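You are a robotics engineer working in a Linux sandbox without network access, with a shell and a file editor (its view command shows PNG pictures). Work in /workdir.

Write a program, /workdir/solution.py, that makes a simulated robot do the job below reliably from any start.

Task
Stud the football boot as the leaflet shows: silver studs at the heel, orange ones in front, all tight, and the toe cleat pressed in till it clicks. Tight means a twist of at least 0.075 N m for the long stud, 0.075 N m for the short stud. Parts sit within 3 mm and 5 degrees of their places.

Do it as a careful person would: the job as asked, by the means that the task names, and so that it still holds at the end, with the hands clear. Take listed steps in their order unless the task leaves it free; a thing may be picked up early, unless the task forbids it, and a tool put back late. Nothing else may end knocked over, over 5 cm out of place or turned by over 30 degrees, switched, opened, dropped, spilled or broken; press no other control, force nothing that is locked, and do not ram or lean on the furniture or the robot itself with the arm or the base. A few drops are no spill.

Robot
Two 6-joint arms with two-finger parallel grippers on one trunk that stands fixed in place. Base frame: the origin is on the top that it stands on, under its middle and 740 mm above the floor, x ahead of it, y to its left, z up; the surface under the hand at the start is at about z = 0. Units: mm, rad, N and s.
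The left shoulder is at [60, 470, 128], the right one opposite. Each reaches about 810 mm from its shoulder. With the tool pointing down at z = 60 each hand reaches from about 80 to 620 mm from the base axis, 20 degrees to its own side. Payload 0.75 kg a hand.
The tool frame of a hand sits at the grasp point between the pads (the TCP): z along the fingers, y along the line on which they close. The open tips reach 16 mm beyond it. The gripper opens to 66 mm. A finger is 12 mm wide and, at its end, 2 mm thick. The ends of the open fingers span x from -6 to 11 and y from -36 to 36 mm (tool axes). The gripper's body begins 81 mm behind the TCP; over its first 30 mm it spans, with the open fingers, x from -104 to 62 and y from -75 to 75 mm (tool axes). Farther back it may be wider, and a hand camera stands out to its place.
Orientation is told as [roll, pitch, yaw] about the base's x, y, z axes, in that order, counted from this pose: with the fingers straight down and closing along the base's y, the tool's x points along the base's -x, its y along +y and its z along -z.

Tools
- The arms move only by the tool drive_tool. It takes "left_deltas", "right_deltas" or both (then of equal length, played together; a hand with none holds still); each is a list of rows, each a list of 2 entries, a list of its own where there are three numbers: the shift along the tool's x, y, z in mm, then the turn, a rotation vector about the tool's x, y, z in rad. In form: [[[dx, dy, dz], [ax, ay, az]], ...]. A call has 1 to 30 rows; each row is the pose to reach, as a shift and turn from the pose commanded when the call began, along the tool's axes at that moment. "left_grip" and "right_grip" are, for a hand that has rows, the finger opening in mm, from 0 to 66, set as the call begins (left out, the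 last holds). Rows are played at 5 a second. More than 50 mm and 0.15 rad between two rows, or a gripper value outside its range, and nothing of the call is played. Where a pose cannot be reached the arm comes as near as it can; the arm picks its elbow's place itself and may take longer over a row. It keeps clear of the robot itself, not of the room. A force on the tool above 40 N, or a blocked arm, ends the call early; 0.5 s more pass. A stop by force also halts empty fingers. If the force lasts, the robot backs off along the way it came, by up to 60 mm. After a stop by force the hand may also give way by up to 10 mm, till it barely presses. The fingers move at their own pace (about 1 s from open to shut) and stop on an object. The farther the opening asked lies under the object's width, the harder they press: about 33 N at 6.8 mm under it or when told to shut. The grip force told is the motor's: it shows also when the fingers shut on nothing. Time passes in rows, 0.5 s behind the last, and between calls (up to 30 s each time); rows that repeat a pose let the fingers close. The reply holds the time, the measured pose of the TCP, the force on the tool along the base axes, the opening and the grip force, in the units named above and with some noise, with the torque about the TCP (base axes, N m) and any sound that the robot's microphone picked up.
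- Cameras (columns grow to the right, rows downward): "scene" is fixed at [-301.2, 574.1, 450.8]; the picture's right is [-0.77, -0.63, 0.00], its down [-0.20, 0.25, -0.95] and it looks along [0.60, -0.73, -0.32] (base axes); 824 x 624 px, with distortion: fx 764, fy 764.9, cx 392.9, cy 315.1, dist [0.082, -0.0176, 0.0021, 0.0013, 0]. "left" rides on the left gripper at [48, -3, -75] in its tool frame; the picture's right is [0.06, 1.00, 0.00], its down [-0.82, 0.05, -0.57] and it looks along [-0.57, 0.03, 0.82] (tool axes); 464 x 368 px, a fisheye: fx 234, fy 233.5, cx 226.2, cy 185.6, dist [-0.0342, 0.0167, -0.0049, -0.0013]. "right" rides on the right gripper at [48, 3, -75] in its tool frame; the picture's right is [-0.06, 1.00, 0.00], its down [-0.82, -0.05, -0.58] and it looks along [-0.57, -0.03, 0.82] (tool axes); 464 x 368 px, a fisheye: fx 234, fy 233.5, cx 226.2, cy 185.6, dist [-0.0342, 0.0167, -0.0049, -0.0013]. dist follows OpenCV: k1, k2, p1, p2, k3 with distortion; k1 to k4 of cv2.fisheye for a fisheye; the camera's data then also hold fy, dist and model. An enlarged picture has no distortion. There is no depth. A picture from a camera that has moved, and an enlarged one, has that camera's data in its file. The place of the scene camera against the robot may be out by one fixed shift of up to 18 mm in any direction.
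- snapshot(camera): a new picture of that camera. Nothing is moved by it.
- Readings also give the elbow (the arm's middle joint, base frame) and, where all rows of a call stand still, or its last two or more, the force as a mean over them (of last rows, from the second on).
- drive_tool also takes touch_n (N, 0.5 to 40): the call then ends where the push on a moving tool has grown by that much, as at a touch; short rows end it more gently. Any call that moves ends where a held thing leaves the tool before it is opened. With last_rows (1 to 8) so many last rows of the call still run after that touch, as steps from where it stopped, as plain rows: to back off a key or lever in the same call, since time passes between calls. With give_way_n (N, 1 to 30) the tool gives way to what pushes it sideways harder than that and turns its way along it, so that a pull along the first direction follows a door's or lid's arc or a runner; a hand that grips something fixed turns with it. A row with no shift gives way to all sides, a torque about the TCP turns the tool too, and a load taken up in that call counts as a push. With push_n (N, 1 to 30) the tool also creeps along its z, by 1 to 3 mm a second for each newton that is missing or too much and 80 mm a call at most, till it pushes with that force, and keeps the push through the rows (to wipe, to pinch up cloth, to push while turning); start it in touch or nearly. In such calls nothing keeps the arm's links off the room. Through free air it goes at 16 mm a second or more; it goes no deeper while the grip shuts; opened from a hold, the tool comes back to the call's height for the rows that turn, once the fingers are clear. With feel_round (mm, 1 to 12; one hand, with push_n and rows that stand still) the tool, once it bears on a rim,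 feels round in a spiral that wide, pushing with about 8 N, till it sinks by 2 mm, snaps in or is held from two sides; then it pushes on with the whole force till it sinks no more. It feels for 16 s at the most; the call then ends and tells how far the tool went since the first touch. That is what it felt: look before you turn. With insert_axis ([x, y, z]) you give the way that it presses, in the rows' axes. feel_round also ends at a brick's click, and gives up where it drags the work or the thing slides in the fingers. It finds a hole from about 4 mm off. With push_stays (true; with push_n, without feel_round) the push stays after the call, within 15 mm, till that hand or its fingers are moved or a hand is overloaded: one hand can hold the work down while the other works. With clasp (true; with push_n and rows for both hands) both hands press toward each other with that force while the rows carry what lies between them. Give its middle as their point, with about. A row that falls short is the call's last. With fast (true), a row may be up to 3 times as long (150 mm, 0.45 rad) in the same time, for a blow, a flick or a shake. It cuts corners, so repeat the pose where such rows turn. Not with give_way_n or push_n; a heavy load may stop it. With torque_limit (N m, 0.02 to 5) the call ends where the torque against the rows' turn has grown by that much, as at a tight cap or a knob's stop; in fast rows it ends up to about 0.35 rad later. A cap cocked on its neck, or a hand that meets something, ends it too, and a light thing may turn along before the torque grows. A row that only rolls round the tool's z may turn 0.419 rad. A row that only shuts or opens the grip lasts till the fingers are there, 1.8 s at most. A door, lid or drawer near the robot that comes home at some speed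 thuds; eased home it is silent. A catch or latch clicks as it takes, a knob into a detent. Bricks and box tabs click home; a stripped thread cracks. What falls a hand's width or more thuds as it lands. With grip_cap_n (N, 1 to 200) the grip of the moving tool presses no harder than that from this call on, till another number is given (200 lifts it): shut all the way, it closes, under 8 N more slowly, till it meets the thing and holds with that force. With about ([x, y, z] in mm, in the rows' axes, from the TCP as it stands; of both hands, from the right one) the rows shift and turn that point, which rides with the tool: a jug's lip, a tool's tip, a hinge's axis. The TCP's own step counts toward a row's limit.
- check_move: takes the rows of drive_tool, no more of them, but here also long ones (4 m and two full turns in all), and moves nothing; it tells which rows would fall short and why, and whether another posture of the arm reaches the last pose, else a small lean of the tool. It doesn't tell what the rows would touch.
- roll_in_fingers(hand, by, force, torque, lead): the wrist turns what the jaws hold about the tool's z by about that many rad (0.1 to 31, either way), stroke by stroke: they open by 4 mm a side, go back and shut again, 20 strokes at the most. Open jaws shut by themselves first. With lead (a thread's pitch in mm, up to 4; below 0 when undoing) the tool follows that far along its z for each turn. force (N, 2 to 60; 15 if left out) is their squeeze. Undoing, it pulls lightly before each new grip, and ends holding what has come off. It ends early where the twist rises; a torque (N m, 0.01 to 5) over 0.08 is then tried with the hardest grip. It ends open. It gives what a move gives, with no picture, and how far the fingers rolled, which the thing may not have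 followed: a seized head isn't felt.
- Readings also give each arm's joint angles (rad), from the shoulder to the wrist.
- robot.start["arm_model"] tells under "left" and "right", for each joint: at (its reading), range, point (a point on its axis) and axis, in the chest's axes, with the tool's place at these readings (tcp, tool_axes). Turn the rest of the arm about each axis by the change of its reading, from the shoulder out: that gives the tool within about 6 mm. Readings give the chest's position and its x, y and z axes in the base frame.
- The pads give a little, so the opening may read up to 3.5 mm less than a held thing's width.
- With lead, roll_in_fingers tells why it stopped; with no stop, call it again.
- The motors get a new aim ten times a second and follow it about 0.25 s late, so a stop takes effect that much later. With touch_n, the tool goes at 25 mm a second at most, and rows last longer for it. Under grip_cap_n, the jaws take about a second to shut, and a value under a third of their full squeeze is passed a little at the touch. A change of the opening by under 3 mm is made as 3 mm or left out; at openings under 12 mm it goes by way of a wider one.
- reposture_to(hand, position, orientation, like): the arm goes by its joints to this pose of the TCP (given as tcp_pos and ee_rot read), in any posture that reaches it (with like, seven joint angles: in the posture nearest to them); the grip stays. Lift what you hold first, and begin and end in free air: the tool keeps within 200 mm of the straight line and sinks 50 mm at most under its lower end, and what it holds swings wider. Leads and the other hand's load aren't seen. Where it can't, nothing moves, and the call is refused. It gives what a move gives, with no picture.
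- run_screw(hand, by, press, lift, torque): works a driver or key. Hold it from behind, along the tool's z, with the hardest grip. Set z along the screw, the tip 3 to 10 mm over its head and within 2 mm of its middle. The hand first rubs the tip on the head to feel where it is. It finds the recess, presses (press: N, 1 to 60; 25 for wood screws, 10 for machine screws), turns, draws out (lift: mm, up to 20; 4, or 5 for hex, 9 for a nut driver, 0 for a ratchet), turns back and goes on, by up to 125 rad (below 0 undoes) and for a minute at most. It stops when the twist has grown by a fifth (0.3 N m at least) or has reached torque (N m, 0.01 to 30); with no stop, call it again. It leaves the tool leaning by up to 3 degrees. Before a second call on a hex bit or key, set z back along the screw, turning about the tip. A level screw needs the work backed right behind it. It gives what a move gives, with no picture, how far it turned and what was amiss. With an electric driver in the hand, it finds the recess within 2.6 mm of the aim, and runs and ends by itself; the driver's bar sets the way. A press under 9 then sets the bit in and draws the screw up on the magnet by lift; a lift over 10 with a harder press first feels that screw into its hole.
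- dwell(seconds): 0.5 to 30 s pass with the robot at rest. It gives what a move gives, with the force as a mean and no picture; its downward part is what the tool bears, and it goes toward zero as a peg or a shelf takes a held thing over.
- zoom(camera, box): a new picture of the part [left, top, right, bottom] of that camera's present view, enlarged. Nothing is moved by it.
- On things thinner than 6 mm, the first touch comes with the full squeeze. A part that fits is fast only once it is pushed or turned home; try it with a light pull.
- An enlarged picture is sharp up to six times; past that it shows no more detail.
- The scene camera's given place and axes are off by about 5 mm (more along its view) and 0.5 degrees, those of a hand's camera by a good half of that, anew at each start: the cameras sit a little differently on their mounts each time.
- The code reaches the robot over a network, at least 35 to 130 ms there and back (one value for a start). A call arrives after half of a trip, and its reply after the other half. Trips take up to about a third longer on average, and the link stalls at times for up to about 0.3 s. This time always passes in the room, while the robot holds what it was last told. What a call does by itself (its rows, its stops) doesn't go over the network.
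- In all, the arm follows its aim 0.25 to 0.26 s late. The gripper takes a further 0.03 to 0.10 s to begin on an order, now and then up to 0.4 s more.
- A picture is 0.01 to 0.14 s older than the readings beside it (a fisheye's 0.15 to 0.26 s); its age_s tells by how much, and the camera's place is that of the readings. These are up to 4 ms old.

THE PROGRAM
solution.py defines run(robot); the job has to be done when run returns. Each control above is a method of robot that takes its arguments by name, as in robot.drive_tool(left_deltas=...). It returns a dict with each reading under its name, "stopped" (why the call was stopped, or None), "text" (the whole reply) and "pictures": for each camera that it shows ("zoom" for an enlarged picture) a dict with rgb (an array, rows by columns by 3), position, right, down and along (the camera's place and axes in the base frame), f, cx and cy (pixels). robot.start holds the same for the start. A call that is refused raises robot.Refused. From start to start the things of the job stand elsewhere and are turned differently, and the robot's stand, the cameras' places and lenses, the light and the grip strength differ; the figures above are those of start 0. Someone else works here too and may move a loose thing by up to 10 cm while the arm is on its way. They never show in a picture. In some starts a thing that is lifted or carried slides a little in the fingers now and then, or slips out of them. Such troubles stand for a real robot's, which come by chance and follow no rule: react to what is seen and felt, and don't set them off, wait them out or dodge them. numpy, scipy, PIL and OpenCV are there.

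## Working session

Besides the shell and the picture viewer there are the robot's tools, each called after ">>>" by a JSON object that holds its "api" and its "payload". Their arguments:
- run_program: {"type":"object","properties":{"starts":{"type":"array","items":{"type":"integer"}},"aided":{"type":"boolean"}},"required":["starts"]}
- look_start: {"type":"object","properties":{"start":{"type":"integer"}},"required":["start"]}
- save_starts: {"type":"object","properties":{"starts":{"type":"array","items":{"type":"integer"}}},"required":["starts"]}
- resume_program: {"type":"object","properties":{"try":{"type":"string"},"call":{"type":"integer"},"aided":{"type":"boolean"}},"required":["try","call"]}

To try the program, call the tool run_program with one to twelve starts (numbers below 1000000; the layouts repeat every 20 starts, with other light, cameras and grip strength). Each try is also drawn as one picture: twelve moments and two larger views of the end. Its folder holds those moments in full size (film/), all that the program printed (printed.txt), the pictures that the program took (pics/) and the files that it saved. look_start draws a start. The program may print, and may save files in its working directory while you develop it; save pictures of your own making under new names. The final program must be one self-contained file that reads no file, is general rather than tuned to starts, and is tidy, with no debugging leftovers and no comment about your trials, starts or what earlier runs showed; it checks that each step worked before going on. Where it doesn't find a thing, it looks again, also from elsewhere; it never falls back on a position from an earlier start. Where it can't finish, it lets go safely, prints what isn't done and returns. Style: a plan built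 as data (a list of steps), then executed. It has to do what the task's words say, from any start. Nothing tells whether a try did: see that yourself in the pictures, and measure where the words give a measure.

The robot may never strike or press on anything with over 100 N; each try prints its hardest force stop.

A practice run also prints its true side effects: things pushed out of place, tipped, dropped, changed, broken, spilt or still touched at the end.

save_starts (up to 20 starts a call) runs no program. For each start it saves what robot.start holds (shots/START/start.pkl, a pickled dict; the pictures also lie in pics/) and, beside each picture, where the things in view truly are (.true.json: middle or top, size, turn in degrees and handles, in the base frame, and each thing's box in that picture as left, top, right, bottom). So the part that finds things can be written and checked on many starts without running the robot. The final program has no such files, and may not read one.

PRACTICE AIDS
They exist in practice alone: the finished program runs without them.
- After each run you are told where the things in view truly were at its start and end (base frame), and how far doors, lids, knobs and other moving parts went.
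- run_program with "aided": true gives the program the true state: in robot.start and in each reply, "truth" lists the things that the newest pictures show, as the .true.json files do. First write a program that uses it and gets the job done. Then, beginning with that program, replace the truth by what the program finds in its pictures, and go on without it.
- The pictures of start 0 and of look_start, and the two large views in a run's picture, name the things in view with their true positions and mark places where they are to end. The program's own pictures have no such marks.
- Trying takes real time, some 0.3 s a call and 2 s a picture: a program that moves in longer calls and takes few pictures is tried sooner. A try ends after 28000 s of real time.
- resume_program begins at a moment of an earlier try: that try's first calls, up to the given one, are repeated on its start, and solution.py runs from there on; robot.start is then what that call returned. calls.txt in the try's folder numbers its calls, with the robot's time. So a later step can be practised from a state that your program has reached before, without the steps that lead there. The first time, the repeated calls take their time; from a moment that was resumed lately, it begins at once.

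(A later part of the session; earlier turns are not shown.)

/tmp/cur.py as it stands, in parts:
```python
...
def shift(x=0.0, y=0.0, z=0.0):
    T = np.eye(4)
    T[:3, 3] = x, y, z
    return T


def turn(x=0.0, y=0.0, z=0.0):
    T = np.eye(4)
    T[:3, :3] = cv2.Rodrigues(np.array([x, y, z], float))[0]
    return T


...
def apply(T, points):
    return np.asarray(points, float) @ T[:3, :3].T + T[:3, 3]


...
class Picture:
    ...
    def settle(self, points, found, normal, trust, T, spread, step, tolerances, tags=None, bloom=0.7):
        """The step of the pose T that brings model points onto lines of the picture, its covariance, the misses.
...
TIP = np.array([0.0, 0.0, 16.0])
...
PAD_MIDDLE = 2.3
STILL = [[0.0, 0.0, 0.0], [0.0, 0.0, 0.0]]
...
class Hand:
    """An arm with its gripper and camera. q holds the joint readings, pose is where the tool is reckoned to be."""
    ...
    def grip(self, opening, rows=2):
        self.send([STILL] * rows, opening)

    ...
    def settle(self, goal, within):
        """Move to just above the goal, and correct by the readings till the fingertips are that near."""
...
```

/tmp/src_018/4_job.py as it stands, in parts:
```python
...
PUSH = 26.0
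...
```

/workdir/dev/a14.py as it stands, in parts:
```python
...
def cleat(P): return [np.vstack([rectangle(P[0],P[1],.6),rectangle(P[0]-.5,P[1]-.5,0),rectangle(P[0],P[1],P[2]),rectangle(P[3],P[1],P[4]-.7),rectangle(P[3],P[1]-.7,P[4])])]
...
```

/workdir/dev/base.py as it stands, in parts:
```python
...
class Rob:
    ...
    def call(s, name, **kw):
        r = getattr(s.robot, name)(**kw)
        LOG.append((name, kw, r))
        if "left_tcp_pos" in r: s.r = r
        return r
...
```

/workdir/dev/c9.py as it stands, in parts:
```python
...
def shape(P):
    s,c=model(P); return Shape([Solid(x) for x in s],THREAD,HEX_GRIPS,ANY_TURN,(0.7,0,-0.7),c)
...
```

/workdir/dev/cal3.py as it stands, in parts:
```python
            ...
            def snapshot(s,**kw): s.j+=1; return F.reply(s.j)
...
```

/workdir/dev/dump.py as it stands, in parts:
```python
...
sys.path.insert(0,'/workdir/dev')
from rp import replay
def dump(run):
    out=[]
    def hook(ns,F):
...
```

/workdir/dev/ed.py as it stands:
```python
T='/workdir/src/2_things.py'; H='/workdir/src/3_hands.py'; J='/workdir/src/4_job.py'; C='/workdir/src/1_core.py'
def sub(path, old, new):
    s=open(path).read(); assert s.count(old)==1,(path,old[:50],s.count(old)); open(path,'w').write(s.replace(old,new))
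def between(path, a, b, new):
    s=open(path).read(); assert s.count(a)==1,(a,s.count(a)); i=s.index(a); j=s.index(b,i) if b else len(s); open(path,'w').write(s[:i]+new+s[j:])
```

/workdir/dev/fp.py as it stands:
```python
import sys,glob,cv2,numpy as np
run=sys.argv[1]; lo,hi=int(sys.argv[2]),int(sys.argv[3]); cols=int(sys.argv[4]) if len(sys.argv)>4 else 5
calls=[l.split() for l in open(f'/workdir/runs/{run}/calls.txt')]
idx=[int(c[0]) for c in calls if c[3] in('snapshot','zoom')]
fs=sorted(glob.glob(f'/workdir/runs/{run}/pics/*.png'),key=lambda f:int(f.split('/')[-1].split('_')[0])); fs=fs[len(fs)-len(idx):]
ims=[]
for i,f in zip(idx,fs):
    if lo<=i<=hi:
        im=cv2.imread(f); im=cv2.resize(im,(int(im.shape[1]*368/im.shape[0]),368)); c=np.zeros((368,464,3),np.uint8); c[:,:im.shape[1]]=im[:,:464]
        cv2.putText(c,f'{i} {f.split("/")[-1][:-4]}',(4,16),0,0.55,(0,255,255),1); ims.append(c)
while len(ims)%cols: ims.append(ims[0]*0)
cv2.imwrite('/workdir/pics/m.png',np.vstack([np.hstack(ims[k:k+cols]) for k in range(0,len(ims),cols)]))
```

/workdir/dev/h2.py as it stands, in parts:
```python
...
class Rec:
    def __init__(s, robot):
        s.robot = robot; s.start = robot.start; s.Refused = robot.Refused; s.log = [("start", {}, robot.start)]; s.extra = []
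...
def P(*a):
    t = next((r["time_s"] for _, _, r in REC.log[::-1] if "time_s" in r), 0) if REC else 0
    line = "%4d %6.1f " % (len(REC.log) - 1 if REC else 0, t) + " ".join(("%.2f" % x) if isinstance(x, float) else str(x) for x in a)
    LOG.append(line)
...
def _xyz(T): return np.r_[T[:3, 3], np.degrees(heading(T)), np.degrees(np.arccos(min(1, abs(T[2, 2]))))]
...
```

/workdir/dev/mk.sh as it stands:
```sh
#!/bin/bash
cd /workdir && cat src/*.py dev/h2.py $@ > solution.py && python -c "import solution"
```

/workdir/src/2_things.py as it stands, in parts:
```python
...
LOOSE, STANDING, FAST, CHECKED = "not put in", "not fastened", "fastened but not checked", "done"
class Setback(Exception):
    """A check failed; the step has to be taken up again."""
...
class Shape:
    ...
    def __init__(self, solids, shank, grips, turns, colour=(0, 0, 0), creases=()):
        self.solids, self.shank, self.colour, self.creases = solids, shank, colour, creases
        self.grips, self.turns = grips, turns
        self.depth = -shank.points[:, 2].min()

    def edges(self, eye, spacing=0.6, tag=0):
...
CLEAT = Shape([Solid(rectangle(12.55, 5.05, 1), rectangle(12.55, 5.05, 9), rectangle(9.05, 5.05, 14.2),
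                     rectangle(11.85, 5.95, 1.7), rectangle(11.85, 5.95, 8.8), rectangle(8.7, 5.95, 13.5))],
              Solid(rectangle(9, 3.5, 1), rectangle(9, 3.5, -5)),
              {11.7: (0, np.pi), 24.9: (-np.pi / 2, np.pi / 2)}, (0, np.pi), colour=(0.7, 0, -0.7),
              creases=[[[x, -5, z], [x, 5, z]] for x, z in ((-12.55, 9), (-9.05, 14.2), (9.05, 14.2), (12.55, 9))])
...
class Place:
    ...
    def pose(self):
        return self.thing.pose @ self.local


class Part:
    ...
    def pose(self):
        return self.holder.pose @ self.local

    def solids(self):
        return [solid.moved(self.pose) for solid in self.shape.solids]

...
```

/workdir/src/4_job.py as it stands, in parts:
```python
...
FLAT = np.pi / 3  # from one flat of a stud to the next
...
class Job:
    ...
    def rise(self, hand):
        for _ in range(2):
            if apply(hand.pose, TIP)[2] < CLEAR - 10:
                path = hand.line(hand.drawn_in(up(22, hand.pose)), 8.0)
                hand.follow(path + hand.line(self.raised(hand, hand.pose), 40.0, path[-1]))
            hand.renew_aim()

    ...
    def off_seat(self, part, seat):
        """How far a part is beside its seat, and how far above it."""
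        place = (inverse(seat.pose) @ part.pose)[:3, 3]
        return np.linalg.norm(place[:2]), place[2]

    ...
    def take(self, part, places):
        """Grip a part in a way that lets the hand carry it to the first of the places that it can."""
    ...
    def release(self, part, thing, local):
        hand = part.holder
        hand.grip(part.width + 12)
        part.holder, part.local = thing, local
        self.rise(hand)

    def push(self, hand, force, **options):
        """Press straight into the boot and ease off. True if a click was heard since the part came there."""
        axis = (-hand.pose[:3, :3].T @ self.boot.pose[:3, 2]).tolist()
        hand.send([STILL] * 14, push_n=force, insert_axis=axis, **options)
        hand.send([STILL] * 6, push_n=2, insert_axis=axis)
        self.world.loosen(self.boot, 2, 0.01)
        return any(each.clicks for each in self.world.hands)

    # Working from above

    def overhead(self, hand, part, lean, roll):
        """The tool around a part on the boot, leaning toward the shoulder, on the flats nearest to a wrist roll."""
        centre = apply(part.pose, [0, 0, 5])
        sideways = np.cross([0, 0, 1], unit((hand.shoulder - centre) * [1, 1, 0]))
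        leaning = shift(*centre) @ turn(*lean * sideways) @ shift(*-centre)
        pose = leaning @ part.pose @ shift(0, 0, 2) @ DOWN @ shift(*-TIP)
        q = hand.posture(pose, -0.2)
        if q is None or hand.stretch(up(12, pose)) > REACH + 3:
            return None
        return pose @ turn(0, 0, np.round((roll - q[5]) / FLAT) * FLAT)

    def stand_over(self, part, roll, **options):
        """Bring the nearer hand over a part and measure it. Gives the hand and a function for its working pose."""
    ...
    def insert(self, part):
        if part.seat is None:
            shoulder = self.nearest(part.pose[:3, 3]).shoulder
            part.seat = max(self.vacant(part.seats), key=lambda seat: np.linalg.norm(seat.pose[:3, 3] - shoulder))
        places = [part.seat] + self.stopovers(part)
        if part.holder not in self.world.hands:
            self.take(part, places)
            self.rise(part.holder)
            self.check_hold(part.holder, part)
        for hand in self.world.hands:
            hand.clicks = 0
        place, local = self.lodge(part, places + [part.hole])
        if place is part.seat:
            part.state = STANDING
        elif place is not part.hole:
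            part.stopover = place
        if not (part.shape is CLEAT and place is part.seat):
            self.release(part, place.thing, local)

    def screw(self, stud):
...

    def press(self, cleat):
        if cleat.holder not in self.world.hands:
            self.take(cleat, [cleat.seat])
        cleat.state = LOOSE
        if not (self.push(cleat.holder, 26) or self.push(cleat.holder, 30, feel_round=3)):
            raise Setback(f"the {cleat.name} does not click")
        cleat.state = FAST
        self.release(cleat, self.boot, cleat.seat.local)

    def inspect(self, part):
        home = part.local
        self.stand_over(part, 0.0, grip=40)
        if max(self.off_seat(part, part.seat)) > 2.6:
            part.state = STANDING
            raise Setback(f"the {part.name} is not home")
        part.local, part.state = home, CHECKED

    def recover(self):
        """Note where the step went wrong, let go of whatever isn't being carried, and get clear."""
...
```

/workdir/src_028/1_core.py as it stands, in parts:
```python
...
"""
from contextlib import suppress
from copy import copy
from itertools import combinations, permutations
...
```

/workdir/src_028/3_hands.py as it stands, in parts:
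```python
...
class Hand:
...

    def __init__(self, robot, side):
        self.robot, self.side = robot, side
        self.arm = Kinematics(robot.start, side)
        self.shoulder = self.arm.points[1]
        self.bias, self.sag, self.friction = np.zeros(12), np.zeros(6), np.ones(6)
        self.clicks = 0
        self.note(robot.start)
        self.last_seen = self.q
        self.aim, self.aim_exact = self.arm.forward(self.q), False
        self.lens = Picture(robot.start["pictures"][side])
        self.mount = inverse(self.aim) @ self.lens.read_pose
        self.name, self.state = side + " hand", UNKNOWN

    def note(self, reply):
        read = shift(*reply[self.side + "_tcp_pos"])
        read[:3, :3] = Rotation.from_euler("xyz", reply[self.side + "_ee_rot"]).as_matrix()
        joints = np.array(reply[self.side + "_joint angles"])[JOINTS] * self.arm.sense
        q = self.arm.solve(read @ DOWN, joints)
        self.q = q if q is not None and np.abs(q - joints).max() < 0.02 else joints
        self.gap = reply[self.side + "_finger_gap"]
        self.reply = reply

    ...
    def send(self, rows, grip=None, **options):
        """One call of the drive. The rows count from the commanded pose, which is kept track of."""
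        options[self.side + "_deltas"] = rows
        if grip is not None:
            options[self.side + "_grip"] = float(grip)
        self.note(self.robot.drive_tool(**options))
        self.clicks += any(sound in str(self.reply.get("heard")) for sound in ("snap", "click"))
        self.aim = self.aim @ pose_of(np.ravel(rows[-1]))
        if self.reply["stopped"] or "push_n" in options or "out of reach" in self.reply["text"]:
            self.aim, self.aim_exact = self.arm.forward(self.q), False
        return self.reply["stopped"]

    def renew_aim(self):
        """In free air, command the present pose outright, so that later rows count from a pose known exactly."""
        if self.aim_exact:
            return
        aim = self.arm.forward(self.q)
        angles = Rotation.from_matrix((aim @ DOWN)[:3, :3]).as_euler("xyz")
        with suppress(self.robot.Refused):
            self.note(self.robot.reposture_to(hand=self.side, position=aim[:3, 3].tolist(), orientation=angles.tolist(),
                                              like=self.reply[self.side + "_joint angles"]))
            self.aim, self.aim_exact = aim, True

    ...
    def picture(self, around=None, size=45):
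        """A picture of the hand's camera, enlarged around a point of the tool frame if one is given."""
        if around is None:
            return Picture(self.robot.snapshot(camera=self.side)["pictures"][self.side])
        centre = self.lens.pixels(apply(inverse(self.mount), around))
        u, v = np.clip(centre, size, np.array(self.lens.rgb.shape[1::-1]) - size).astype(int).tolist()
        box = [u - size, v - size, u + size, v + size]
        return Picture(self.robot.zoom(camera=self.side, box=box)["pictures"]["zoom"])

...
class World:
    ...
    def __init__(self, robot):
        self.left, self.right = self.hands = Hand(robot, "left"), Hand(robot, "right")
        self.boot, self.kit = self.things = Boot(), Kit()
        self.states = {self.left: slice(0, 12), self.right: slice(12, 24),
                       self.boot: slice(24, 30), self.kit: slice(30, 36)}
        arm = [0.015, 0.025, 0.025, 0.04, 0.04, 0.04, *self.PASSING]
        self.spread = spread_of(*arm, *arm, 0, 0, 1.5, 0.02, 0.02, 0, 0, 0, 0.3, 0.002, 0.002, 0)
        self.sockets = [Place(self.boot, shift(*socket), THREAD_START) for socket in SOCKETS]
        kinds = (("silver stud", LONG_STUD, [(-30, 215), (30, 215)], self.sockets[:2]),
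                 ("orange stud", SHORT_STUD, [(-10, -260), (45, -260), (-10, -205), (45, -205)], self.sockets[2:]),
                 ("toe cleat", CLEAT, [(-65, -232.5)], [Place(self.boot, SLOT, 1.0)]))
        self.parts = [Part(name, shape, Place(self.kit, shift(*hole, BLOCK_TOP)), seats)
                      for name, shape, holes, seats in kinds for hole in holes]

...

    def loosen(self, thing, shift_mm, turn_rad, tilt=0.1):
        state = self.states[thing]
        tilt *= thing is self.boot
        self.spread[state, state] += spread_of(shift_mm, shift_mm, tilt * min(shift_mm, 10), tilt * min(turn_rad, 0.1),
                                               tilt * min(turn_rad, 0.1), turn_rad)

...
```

```bash
cd /workdir && grep -oh "heard: [^|]*" runs/*/log.txt | sort | uniq -c; PYTHONPATH=dev python - <<'E'
from ed import *
sub(C,'''from contextlib import suppress
''','''import re
from contextlib import suppress
''')
sub(H,'''    def __init__(self, robot, side):
        self.robot, self.side = robot, side
''','''    def __init__(self, robot, side, sounds):
        self.robot, self.side, self.sounds = robot, side, sounds
''')
sub(H,'''        self.clicks = 0
''','')
sub(H,'''    def note(self, reply):
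''','''    def call(self, control, **arguments):
        """Use one of the robot's controls, and listen for a catch that takes or lets go."""
        reply = getattr(self.robot, control)(**arguments)
        self.sounds += re.findall("snap|click|pop", str(reply.get("heard")))
        return reply

    def note(self, reply):
''')
sub(H,'''        self.note(self.robot.drive_tool(**options))
        self.clicks += any(sound in str(self.reply.get("heard")) for sound in ("snap", "click"))
''','''        self.note(self.call("drive_tool", **options))
''')
sub(H,'''            self.note(self.robot.reposture_to(hand=self.side, position=aim[:3, 3].tolist(), orientation=angles.tolist(),
                                              like=self.reply[self.side + "_joint angles"]))
''','''            self.note(self.call("reposture_to", hand=self.side, position=aim[:3, 3].tolist(),
                                orientation=angles.tolist(), like=self.reply[self.side + "_joint angles"]))
''')
sub(H,'''self.robot.snapshot(camera=self.side)''','''self.call("snapshot", camera=self.side)''')
sub(H,'''self.robot.zoom(camera=self.side, box=box)''','''self.call("zoom", camera=self.side, box=box)''')
sub(H,'''        self.left, self.right = self.hands = Hand(robot, "left"), Hand(robot, "right")
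''','''        self.sounds = []
        self.left, self.right = self.hands = Hand(robot, "left", self.sounds), Hand(robot, "right", self.sounds)
''')
sub(H,'''    def loosen(self, thing, shift_mm''','''    def latched(self):
        return bool(self.sounds) and self.sounds[-1] != "pop"

    def loosen(self, thing, shift_mm''')
between(J,'''    def push(self, hand, force, **options):''','''    # Working from above''','')
sub(J,'''        return pose @ turn(0, 0, np.round((roll - q[5]) / FLAT) * FLAT)
''','''        period = np.pi if part.shape is CLEAT else FLAT
        return pose @ turn(0, 0, np.round((roll - q[5]) / period) * period)
''')
sub(J,'''        for hand in self.world.hands:
            hand.clicks = 0
''','')
sub(J,'''        if not (part.shape is CLEAT and place is part.seat):
            self.release(part, place.thing, local)
''','''        self.release(part, place.thing, local)
''')
between(J,'''    def press(self, cleat):''','''    def inspect(self, part):''','''    def press(self, cleat):
        """Push on the cleat with the shut fingertips, which cannot draw it out again."""
        hand, goal = self.stand_over(cleat, 0.0, grip=40)
        if max(self.off_seat(cleat, cleat.seat)) < 3.5:
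            hand.grip(0, 4)
            above = apply(cleat.pose, [0, 0, cleat.shape.height + 4])
            hand.settle(shift(*above - apply(goal(), TIP + [PAD_MIDDLE, 0, 0])) @ goal(), 0.8)
            axis = (-hand.pose[:3, :3].T @ self.boot.pose[:3, 2]).tolist()
            hand.send([STILL] * 14, push_n=26 if not self.setbacks else 30, insert_axis=axis)
            hand.send([STILL] * 6, push_n=2, insert_axis=axis)
            self.world.loosen(self.boot, 2, 0.01)
            self.rise(hand)
        if not self.world.latched():
            cleat.state = LOOSE if len(self.setbacks) % 2 else STANDING
            raise Setback(f"the {cleat.name} does not click")
        cleat.local, cleat.state = cleat.seat.local, FAST

''')
sub(T,'''        self.depth = -shank.points[:, 2].min()
''','''        self.depth, self.height = -shank.points[:, 2].min(), solids[-1].points[:, 2].max()
''')
E
sed -i '/^wrapm(Job, "push"/d' dev/h2.py
cat > dev/inj2.py <<'E'

_mp = make_plan
def make_plan(world):
    return [s for s in _mp(world) if s.verb in ("calibrate", "locate", "align") or s.subject is world.parts[-1]]
_send = Hand.send
def send(s, rows, grip=None, **o):
    before = apply(s.pose, TIP); r = _send(s, rows, grip, **o)
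    if "push_n" in o: P("   PUSH", o["push_n"], s.side, "moved", apply(s.pose, TIP) - before, "F", s.reply[s.side + "_wrist_force"], s.reply.get("heard"), "lean", _xyz(s.pose)[4])
    return r
Hand.send = send
import builtins
def print(*a):
    if not str(a[0]).startswith("Not done: one silver") and not str(a[0]).startswith("Not done: one orange"): builtins.print(*a)
E
dev/mk.sh dev/inj2.py
```

```text
      1 heard: pop
     64 heard: snap
      2 heard: snap 
      2 heard: thud
```

>>> {"api": "run_program", "payload": {"starts": [5834,1,8,11,17,18]}}

```text
start 5834: the program ran to its end; ended at 209 s after 104 calls; force stops 0; side effects: none; picture: runs/030_start5834/film.png
truly, at the start (base frame, mm): mounted football boot middle [258.0, 37.0, 85.0], turned -5.0 degrees; long stud middle [305.0, 190.0, 25.0], turned -90.0 degrees; long stud middle [245.0, 190.0, 25.0], turned -90.0 degrees; short stud middle [320.0, -230.0, 23.0], turned -90.0 degrees; short stud middle [265.0, -230.0, 23.0], turned -90.0 degrees; short stud middle [320.0, -285.0, 23.0], turned -90.0 degrees; short stud middle [265.0, -285.0, 23.0], turned -90.0 degrees; toe cleat middle [210.0, -257.0, 24.0], turned -90.0 degrees; stud kit board middle [275.0, -25.0, 10.0], turned -90.0 degrees; stud leaflet middle [570.0, -25.0, 133.0], turned -90.0 degrees
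truly, at the end (base frame, mm): mounted football boot middle [258.0, 36.0, 85.0], turned -5.0 degrees; long stud middle [305.0, 190.0, 25.0], turned -90.0 degrees; long stud middle [245.0, 190.0, 25.0], turned -90.0 degrees; short stud middle [320.0, -230.0, 23.0], turned -90.0 degrees; short stud middle [265.0, -230.0, 23.0], turned -90.0 degrees; short stud middle [320.0, -285.0, 23.0], turned -90.0 degrees; short stud middle [265.0, -285.0, 23.0], turned -90.0 degrees; toe cleat middle [322.0, 29.0, 161.0], turned 61.0 degrees
press toe cleat: the toe cleat does not click
press toe cleat: the toe cleat does not stand in its place
Not done: one toe cleat is not found.
 104  208.7 END real 208.56

start 1: the program ran to its end; ended at 96 s after 66 calls; force stops 0; side effects: none; picture: runs/030_start1/film.png
truly, at the start (base frame, mm): mounted football boot middle [305.0, -25.0, 85.0], turned -90.0 degrees; long stud middle [355.0, 190.0, 25.0], turned -90.0 degrees; long stud middle [295.0, 190.0, 25.0], turned -90.0 degrees; short stud middle [370.0, -230.0, 23.0], turned -90.0 degrees; short stud middle [315.0, -230.0, 23.0], turned -90.0 degrees; short stud middle [370.0, -285.0, 23.0], turned -90.0 degrees; short stud middle [315.0, -285.0, 23.0], turned -90.0 degrees; toe cleat middle [260.0, -257.0, 24.0], turned -90.0 degrees; stud kit board middle [325.0, -25.0, 10.0], turned -90.0 degrees; stud leaflet middle [620.0, -25.0, 133.0], turned -90.0 degrees
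truly, at the end (base frame, mm): mounted football boot middle [305.0, -25.0, 85.0], turned -90.0 degrees; long stud middle [355.0, 190.0, 25.0], turned -90.0 degrees; long stud middle [295.0, 190.0, 25.0], turned -90.0 degrees; short stud middle [370.0, -230.0, 23.0], turned -90.0 degrees; short stud middle [315.0, -230.0, 23.0], turned -90.0 degrees; short stud middle [370.0, -285.0, 23.0], turned -90.0 degrees; short stud middle [315.0, -285.0, 23.0], turned -90.0 degrees; toe cleat middle [299.0, -136.0, 164.0], turned -90.0 degrees
  66   96.2 END real 99.71

start 8: the program ran to its end; ended at 485 s after 285 calls; force stops 0; side effects: none; picture: runs/030_start8/film.png
truly, at the start (base frame, mm): mounted football boot middle [302.0, 0.0, 85.0], turned -13.0 degrees; long stud middle [355.0, 190.0, 25.0], turned -90.0 degrees; long stud middle [295.0, 190.0, 25.0], turned -90.0 degrees; short stud middle [370.0, -230.0, 23.0], turned -90.0 degrees; short stud middle [315.0, -230.0, 23.0], turned -90.0 degrees; short stud middle [370.0, -285.0, 23.0], turned -90.0 degrees; short stud middle [315.0, -285.0, 23.0], turned -90.0 degrees; toe cleat middle [260.0, -257.0, 24.0], turned -90.0 degrees; stud kit board middle [325.0, -25.0, 10.0], turned -90.0 degrees; stud leaflet middle [620.0, -25.0, 133.0], turned -90.0 degrees
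truly, at the end (base frame, mm): mounted football boot middle [303.0, 1.0, 85.0], turned -13.0 degrees; long stud middle [355.0, 191.0, 25.0], turned -90.0 degrees; long stud middle [295.0, 191.0, 25.0], turned -90.0 degrees; short stud middle [371.0, -229.0, 23.0], turned -90.0 degrees; short stud middle [316.0, -229.0, 23.0], turned -90.0 degrees; short stud middle [371.0, -284.0, 23.0], turned -90.0 degrees; short stud middle [316.0, -284.0, 23.0], turned -90.0 degrees; toe cleat middle [409.0, -30.0, 167.0], turned 167.0 degrees
press toe cleat: the toe cleat does not click
press toe cleat: the right hand does not get to its place
press toe cleat: the toe cleat does not click
press toe cleat: the toe cleat does not click
press toe cleat: the toe cleat does not click
press toe cleat: the toe cleat does not click
press toe cleat: the right hand does not get to its place
press toe cleat: the right hand does not get to its place
press toe cleat: the right hand does not get to its place
press toe cleat: the toe cleat does not click
Not done: one toe cleat is not fastened.
 285  485.1 END real 540.31

start 11: the program ran to its end; ended at 103 s after 68 calls; force stops 0; side effects: none; picture: runs/030_start11/film.png
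truly, at the start (base frame, mm): mounted football boot middle [224.0, -97.0, 83.0], turned -179.0 degrees; long stud middle [301.0, 191.0, 25.0], turned -89.0 degrees; long stud middle [241.0, 191.0, 25.0], turned -89.0 degrees; short stud middle [321.0, -228.0, 23.0], turned -89.0 degrees; short stud middle [266.0, -229.0, 23.0], turned -89.0 degrees; short stud middle [322.0, -283.0, 23.0], turned -89.0 degrees; short stud middle [267.0, -284.0, 23.0], turned -89.0 degrees; toe cleat middle [212.0, -257.0, 24.0], turned -89.0 degrees; stud kit board middle [274.0, -24.0, 10.0], turned -89.0 degrees; stud leaflet middle [573.0, -44.0, 133.0], turned -89.0 degrees
truly, at the end (base frame, mm): mounted football boot middle [224.0, -96.0, 83.0], turned -179.0 degrees; long stud middle [301.0, 191.0, 25.0], turned -89.0 degrees; long stud middle [241.0, 191.0, 25.0], turned -89.0 degrees; short stud middle [321.0, -228.0, 23.0], turned -89.0 degrees; short stud middle [266.0, -229.0, 23.0], turned -89.0 degrees; short stud middle [322.0, -283.0, 23.0], turned -89.0 degrees; short stud middle [267.0, -284.0, 23.0], turned -89.0 degrees; toe cleat middle [112.0, -92.0, 162.0], turned 1.0 degrees
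  68  103.4 END real 109.11

start 17: the program ran to its end; ended at 125 s after 79 calls; force stops 0; side effects: none; picture: runs/030_start17/film.png
truly, at the start (base frame, mm): mounted football boot middle [249.0, -11.0, 83.0], turned -171.0 degrees; long stud middle [305.0, 190.0, 25.0], turned -90.0 degrees; long stud middle [245.0, 190.0, 25.0], turned -90.0 degrees; short stud middle [320.0, -230.0, 23.0], turned -90.0 degrees; short stud middle [265.0, -230.0, 23.0], turned -90.0 degrees; short stud middle [320.0, -285.0, 23.0], turned -90.0 degrees; short stud middle [265.0, -285.0, 23.0], turned -90.0 degrees; toe cleat middle [210.0, -257.0, 24.0], turned -90.0 degrees; stud kit board middle [275.0, -25.0, 10.0], turned -90.0 degrees; stud leaflet middle [570.0, 49.0, 133.0], turned -88.0 degrees
truly, at the end (base frame, mm): mounted football boot middle [249.0, -11.0, 83.0], turned -171.0 degrees; long stud middle [305.0, 190.0, 25.0], turned -90.0 degrees; long stud middle [245.0, 190.0, 25.0], turned -90.0 degrees; short stud middle [320.0, -230.0, 23.0], turned -90.0 degrees; short stud middle [265.0, -230.0, 23.0], turned -90.0 degrees; short stud middle [320.0, -285.0, 23.0], turned -90.0 degrees; short stud middle [265.0, -285.0, 23.0], turned -90.0 degrees; toe cleat middle [137.0, -23.0, 162.0], turned 9.0 degrees
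  79  124.5 END real 126.83

start 18: the program ran to its end; ended at 111 s after 74 calls; force stops 0; side effects: none; picture: runs/030_start18/film.png
truly, at the start (base frame, mm): mounted football boot middle [233.0, -57.0, 83.0], turned 162.0 degrees; long stud middle [305.0, 190.0, 25.0], turned -90.0 degrees; long stud middle [245.0, 190.0, 25.0], turned -90.0 degrees; short stud middle [320.0, -230.0, 23.0], turned -90.0 degrees; short stud middle [265.0, -230.0, 23.0], turned -90.0 degrees; short stud middle [320.0, -285.0, 23.0], turned -90.0 degrees; short stud middle [265.0, -285.0, 23.0], turned -90.0 degrees; toe cleat middle [210.0, -257.0, 24.0], turned -90.0 degrees; stud kit board middle [275.0, -25.0, 10.0], turned -90.0 degrees; stud leaflet middle [570.0, -19.0, 133.0], turned -92.0 degrees
truly, at the end (base frame, mm): mounted football boot middle [233.0, -57.0, 83.0], turned 162.0 degrees; long stud middle [305.0, 190.0, 25.0], turned -90.0 degrees; long stud middle [245.0, 190.0, 25.0], turned -90.0 degrees; short stud middle [320.0, -230.0, 23.0], turned -90.0 degrees; short stud middle [265.0, -230.0, 23.0], turned -90.0 degrees; short stud middle [320.0, -285.0, 23.0], turned -90.0 degrees; short stud middle [265.0, -285.0, 23.0], turned -90.0 degrees; toe cleat middle [128.0, -17.0, 162.0], turned -17.0 degrees
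  74  110.8 END real 114.86
```

```bash
cd /workdir && for s in 5834 1 8 11 17 18; do echo == $s; grep -h "PUSH\|SETBACK" runs/030_start$s/log.txt | cut -c1-150 | head -7; done; awk '/PRESS/{f=1} f' runs/030_start5834/log.txt | head -24 | cut -c1-170
```

```text
== 5834
  63  109.9    PUSH 26 left moved [ 2.56  2.91 -2.29] F [4.0, -2.5, 30.5] None lean 7.85
  64  111.7    PUSH 2 left moved [ 0.25 -0.07 -0.33] F [-4.7, 9.5, 6.5] None lean 6.52
  67  117.7 !! SETBACK the toe cleat does not click
  73  122.8 !! SETBACK the toe cleat does not stand in its place
  79  132.0 !! SETBACK the toe cleat does not stand in its place
  86  149.8 !! SETBACK the toe cleat does not stand in its place
  93  167.1 !! SETBACK the toe cleat does not stand in its place
== 1
  56   81.3    PUSH 26 right moved [ 1.05  1.98 -4.41] F [0.6, 0.6, 30.4] snap lean 3.36
  57   83.1    PUSH 2 right moved [-0.76 -1.34  0.25] F [-0.3, -2.1, 6.8] None lean 1.86
== 8
  60   99.2    PUSH 26 right moved [ 0.95  0.48 -1.9 ] F [1.1, -0.1, 32.5] None lean 8.30
  61  101.0    PUSH 2 right moved [-0.17 -0.13  0.12] F [-8.9, -12.7, 7.1] None lean 6.99
  64  107.1 !! SETBACK the toe cleat does not click
  76  123.6 !! SETBACK the right hand does not get to its place
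  90  153.3    PUSH 30 right moved [ 2.38  1.81 -5.8 ] F [-0.4, -2.7, 36.6] None lean 10.27
  91  155.1    PUSH 2 right moved [-0.49 -0.29  0.29] F [-5.7, -8.5, 7.4] None lean 8.79
  94  161.1 !! SETBACK the toe cleat does not click
== 11
  58   87.4    PUSH 26 right moved [-0.03  2.2  -3.89] F [-0.9, -2.5, 31.5] snap lean 4.33
  59   89.2    PUSH 2 right moved [ 0.13 -0.99  0.18] F [-1.5, -2.5, 7.0] None lean 2.95
== 17
  69  108.2    PUSH 26 right moved [ 0.16  2.1  -4.78] F [-0.6, -0.8, 30.0] snap lean 4.24
  70  110.0    PUSH 2 right moved [ 0.14 -0.14 -0.12] F [-0.6, -2.9, 6.2] None lean 3.03
== 18
  64   94.6    PUSH 26 right moved [ 0.48  1.4  -4.37] F [-0.5, -0.2, 31.6] snap lean 4.50
  65   96.4    PUSH 2 right moved [ 0.01 -0.17 -0.04] F [-0.7, -4.7, 4.7] None lean 3.07
  51   80.5 PRESS toe cleat
  54   93.0    track l boot True share 0.94 n 269 step [-0.23 -1.71  1.44] pose [262.95  34.21 162.53  -4.84   1.21]
  56   95.3    track l boot True share 0.88 n 234 step [0.24 0.08 0.2 ] pose [263.25  34.03 162.5   -4.85   1.21]
  57   95.3    measure toe cleat share 1.00 step [ 0.29 -0.03 -0.77  0.55 -0.22  0.42] local [111.07  -6.89  -2.67 -89.58   0.59] in tool [-1.69  2.6  30.04] []
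  57   95.3    off_seat [0.29 0.23]
  58   98.2    grip (0, 4) q7 0.62 F [6.4, -6.7, 1.0] T [0.11, -0.02, -0.01] gap 10.90 33.50
  60  102.3    trim l [-0.28  0.89  3.75] sag [-0.64 24.37  3.03  0.05  1.88  1.01] fr [0.77 0.93 0.73 0.88 0.71 0.52]
  61  104.4    trim l [0.15 0.45 3.77] sag [-0.82 24.34 -1.5  -0.12  4.75  1.83] fr [0.77 0.93 0.97 0.88 0.98 0.66]
  62  106.4    trim l [ 0.22  0.41 -0.56] sag [-1.11 23.    1.72 -0.05  2.95  3.05] fr [0.83 0.93 0.8  0.88 0.81 0.87]
  62  106.4    settle l [ 0.22  0.41 -0.56]
  63  109.9    PUSH 26 left moved [ 2.56  2.91 -2.29] F [4.0, -2.5, 30.5] None lean 7.85
  64  111.7    PUSH 2 left moved [ 0.25 -0.07 -0.33] F [-4.7, 9.5, 6.5] None lean 6.52
  66  115.0    renew l [-0.25  0.08  3.02  4.    6.    0.23]
  67  117.7 !! SETBACK the toe cleat does not click
  67  117.7 RECOVER
  68  118.9    grip (22.9,) q7 0.61 F [3.3, -4.8, 3.1] T [0.01, -0.07, 0.05] gap 22.80 0.10
  68  118.9 PRESS toe cleat
  70  120.5    track l boot True share 0.94 n 271 step [-0.23 -0.33  0.05] pose [263.2   33.6  162.51  -4.85   1.22]
  72  122.8    track l boot True share 0.86 n 233 step [0.24 0.46 0.19] pose [263.22  33.83 162.57  -4.82   1.26]
  73  122.8    measure toe cleat share 0.00 step [-1.73 -0.8  -8.21 -0.58  2.11 -1.04] local [110.26  -5.17 -10.88 -90.63   2.18] in tool [-0.25  1.51 41.08] []
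  73  122.8    measure toe cleat share 0.00 step [-1.58 -0.82 -8.44 -0.99  1.96 -1.23] local [110.24  -5.32 -11.11 -90.83   2.2 ] in tool [-0.39  1.49 41.32] []
  73  122.8 !! SETBACK the toe cleat does not stand in its place
  73  122.8 RECOVER
  74  128.0 SEEK toe cleat
```

```bash
cd /workdir && awk '/PRESS/{f=1} f' runs/030_start8/log.txt | grep -v "track\|renew" | head -42 | cut -c1-170; python dev/fp.py 030_start8 52 86 4
```

```text
  46   71.4 PRESS toe cleat
  52   81.6    measure toe cleat share 0.99 step [-0.67 -0.21 -1.39 -0.61  0.17  0.17] local [110.89  -5.93  -3.29 -89.83   0.64] in tool [-8.11 -2.11 45.27] []
  52   81.6    off_seat [ 0.7  -0.39]
  53   84.0    grip (0, 4) q7 -0.45 F [-8.2, -11.5, -5.2] T [0.16, -0.1, 0.0] gap 0.00 21.00
  55   88.0    trim r [ 0.52  0.59 -3.23] sag [-0.88 30.19 23.39 -0.91 -9.17 -1.19] fr [1.12 1.17 1.39 0.76 1.5  1.37]
  56   90.0    trim r [-0.5  -0.24  4.52] sag [-0.73 30.15 17.91 -0.91 -5.75 -1.55] fr [1.12 1.17 1.09 0.76 1.17 1.37]
  57   92.0    trim r [-0.56  0.44  5.57] sag [-0.58 29.65 12.06 -0.1  -3.12 -1.62] fr [1.12 1.17 1.41 0.76 1.43 1.38]
  58   94.2    trim r [ 0.04 -0.39 12.8 ] sag [ -0.65  40.02 -24.17  -0.41  16.16  -1.18] fr [1.11 1.17 1.5  0.76 1.5  1.38]
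  59   95.8    settle r [ 1.38 -0.1  -2.94]
  60   99.2    PUSH 26 right moved [ 0.95  0.48 -1.9 ] F [1.1, -0.1, 32.5] None lean 8.30
  61  101.0    PUSH 2 right moved [-0.17 -0.13  0.12] F [-8.9, -12.7, 7.1] None lean 6.99
  64  107.1 !! SETBACK the toe cleat does not click
  64  107.1 RECOVER
  64  107.1 PRESS toe cleat
  69  111.0    measure toe cleat share 0.97 step [ 0.27 -0.06  0.55 -0.4   0.41 -0.76] local [110.83  -6.2   -2.74 -90.59   0.57] in tool [-2.36 -1.84 32.02] []
  69  111.0    off_seat [0.48 0.16]
  70  113.4    grip (0, 4) q7 -0.45 F [2.0, 1.8, -0.8] T [0.18, -0.06, 0.01] gap 0.00 21.60
  73  118.3    trim r [-0.45 -0.37  8.76] sag [ 0.84 23.24 -1.5  -0.82  6.13  1.23] fr [1.43 1.41 1.5  0.65 1.25 1.16]
  75  122.0    trim r [ 0.53 -0.18 -2.43] sag [ 0.44 24.31 -1.8  -1.07  4.88  1.78] fr [1.43 1.44 1.5  0.65 1.13 1.16]
  76  123.6    trim r [ 0.13  0.07 -4.5 ] sag [ 0.57 23.64  4.9  -1.52  0.82  1.71] fr [1.41 1.44 1.5  0.65 1.5  1.15]
  76  123.6 !! SETBACK the right hand does not get to its place
  76  123.6 RECOVER
  77  126.2 PRESS toe cleat
  83  136.8    measure toe cleat share 1.00 step [ 0.75  0.24  0.58  0.09 -0.31  2.18] local [111.06  -6.96  -2.16 -88.41   0.32] in tool [ 1.95  2.01 32.68] []
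  83  136.8    off_seat [0.36 0.74]
  84  139.4    grip (0, 4) q7 2.70 F [10.6, 13.4, 5.4] T [-0.21, 0.09, -0.02] gap 0.00 21.50
  85  141.5    trim r [-1.03 -0.01  5.42] sag [ 0.79 31.53 11.47 -1.42 -3.28  1.06] fr [1.5  1.29 0.79 0.69 1.32 1.15]
  86  143.7    trim r [ 0.5  -0.26  2.62] sag [ 0.27 33.26  5.11 -0.99  0.8   0.14] fr [1.39 1.29 1.13 0.69 1.5  1.15]
  87  145.7    trim r [-0.55 -0.51  5.72] sag [ 0.44 31.61  1.35 -1.25  3.86 -0.8 ] fr [1.35 1.29 1.34 0.69 1.5  1.32]
  88  147.9    trim r [-0.52 -0.45 -2.82] sag [ 0.51 30.05  7.53 -1.23  0.61  0.14] fr [1.35 1.29 1.01 0.69 1.19 1.15]
  89  149.9    trim r [-0.07 -0.07  0.14] sag [ 0.52 30.41  6.69 -1.22  1.35  0.51] fr [1.35 1.29 0.96 0.69 1.12 1.22]
  89  149.9    settle r [-0.07 -0.07  0.14]
  90  153.3    PUSH 30 right moved [ 2.38  1.81 -5.8 ] F [-0.4, -2.7, 36.6] None lean 10.27
  91  155.1    PUSH 2 right moved [-0.49 -0.29  0.29] F [-5.7, -8.5, 7.4] None lean 8.79
  94  161.1 !! SETBACK the toe cleat does not click
  94  161.1 RECOVER
  94  161.1 PRESS toe cleat
 100  171.4    measure toe cleat share 0.98 step [-0.81 -0.08 -0.93 -0.65  0.08 -0.75] local [110.96  -6.15  -3.08 -89.17   0.66] in tool [-3.6  -2.17 47.68] []
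 100  171.4    off_seat [ 0.47 -0.18]
 101  173.9    grip (0, 4) q7 -0.49 F [8.4, 11.0, 4.6] T [-0.21, 0.06, 0.01] gap 0.00 21.30
 103  177.5    trim r [ 0.51  0.44 -3.75] sag [  1.28  28.38  33.47  -2.79 -16.72   0.7 ] fr [1.25 1.34 1.45 0.71 1.5  1.43]
 104  179.6    trim r [ 0.08 -0.09  7.25] sag [  1.13  26.97  27.5   -2.6  -13.89   1.15] fr [1.25 1.34 1.13 0.71 1.23 1.5 ]
```

View /workdir/pics/m.png

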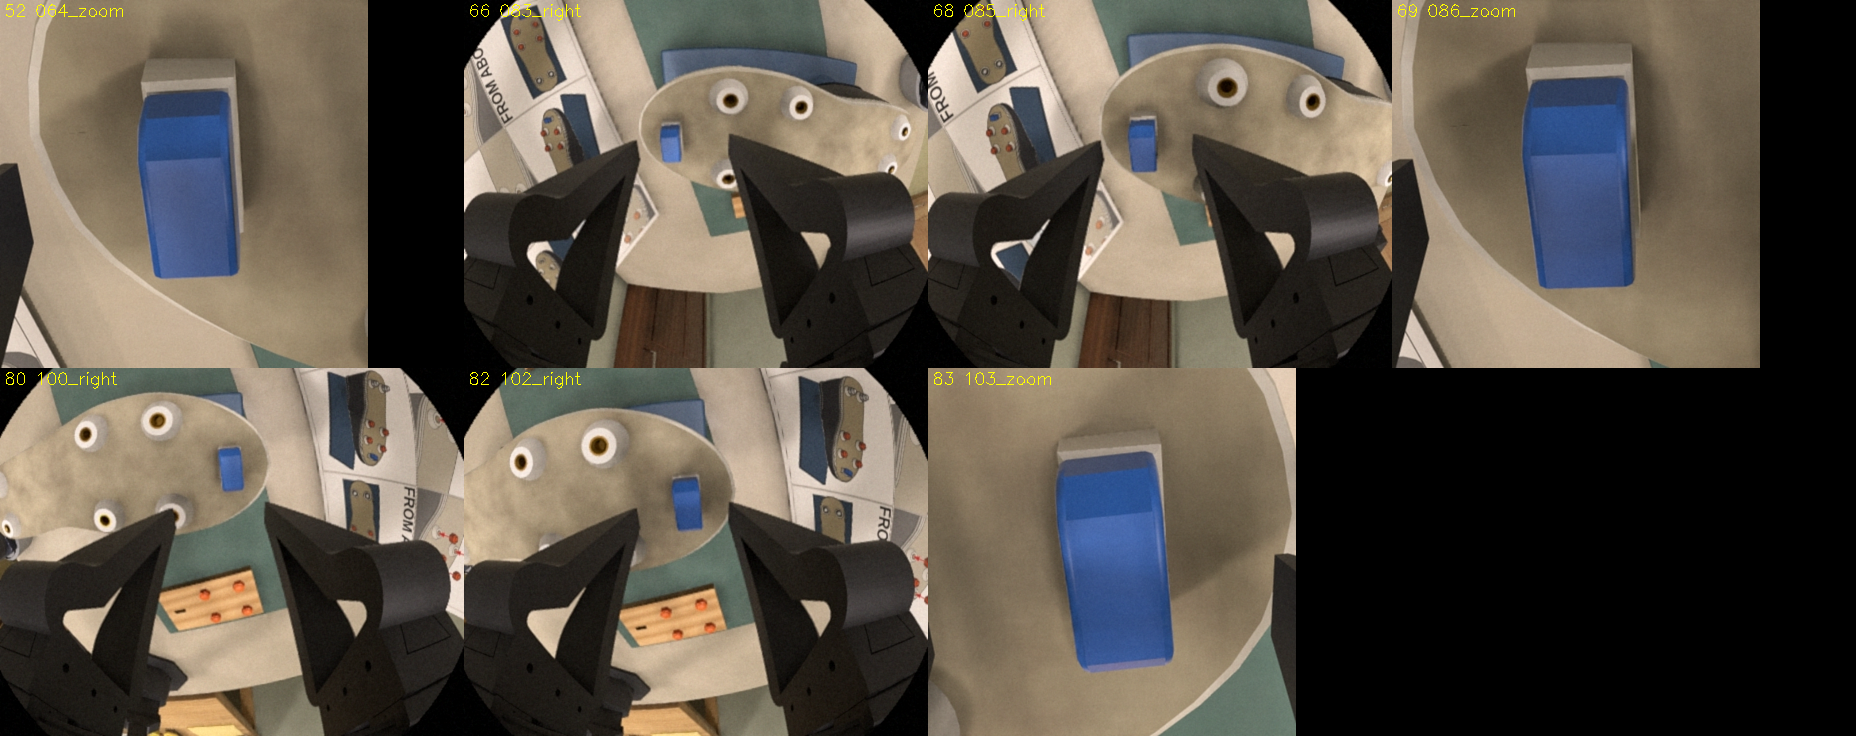

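```bash
cd /workdir && grep -c "push False" runs/02[3-9]*/log.txt | grep -v ":0"; grep -l "push True" runs/02[3-9]*/log.txt | wc -l; PYTHONPATH=dev python - <<'E'
from ed import *
sub(J,'''    # Working from above''','''    def push(self, hand, force, **options):
        """Press straight into the boot and ease off. True if the catch has taken."""
        axis = (-hand.pose[:3, :3].T @ self.boot.pose[:3, 2]).tolist()
        hand.send([STILL] * 14, push_n=force, insert_axis=axis, **options)
        taken = self.world.latched()
        hand.send([STILL] * 6, push_n=2, insert_axis=axis)
        self.world.loosen(self.boot, 2, 0.01)
        return taken or self.world.latched()

    # Working from above''')
sub(J,'''        period = np.pi if part.shape is CLEAT else FLAT
        return pose @ turn(0, 0, np.round((roll - q[5]) / period) * period)
''','''        return pose @ turn(0, 0, np.round((roll - q[5]) / FLAT) * FLAT)
''')
sub(J,'''            part.stopover = place
        self.release(part, place.thing, local)
''','''            part.stopover = place
        if not (part.shape is CLEAT and place is part.seat):
            self.release(part, place.thing, local)
''')
between(J,'''    def press(self, cleat):''','''    def inspect(self, part):''','''    def press(self, cleat):
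        if cleat.holder not in self.world.hands:
            self.take(cleat, [cleat.seat])
        cleat.state = LOOSE
        if not (self.push(cleat.holder, 26) or self.push(cleat.holder, 30, feel_round=3)):
            raise Setback(f"the {cleat.name} does not click")
        cleat.state = STANDING
        self.release(cleat, self.boot, cleat.seat.local)
        if not self.world.latched():
            raise Setback(f"the {cleat.name} has sprung out of its catch")
        cleat.state = FAST

''')
sub(T,'''        self.depth, self.height = -shank.points[:, 2].min(), solids[-1].points[:, 2].max()
''','''        self.depth = -shank.points[:, 2].min()
''')
E
dev/mk.sh dev/inj2.py; for r in 024_start208 027_start408 024_start214 025_start314; do grep -h "push" runs/$r/log.txt | cut -c1-140; done; python dev/fp.py 028_start5834 0 1 >/dev/null 2>&1; grep -n "reposture\|snapshot\|zoom" runs/028_start5834/calls.txt | wc -l
```

```text
runs/023_start108/log.txt:1
47
 754 1279.2    push True q7 2.66 F [-4.5, -6.9, 7.5] T [0.35, -0.14, -0.05] gap 10.80 33.10
 802 1341.0    push True q7 2.64 F [-2.6, -3.6, 7.0] T [0.16, -0.01, -0.04] gap 11.10 28.30
 719 1238.9    push True q7 2.62 F [-6.9, -9.0, 6.4] T [0.39, 0.01, 0.0] gap 11.10 32.50
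 713 1258.7    push True q7 2.60 F [-6.4, -8.8, 5.8] T [0.51, 0.09, -0.05] gap 11.00 33.00
215
```

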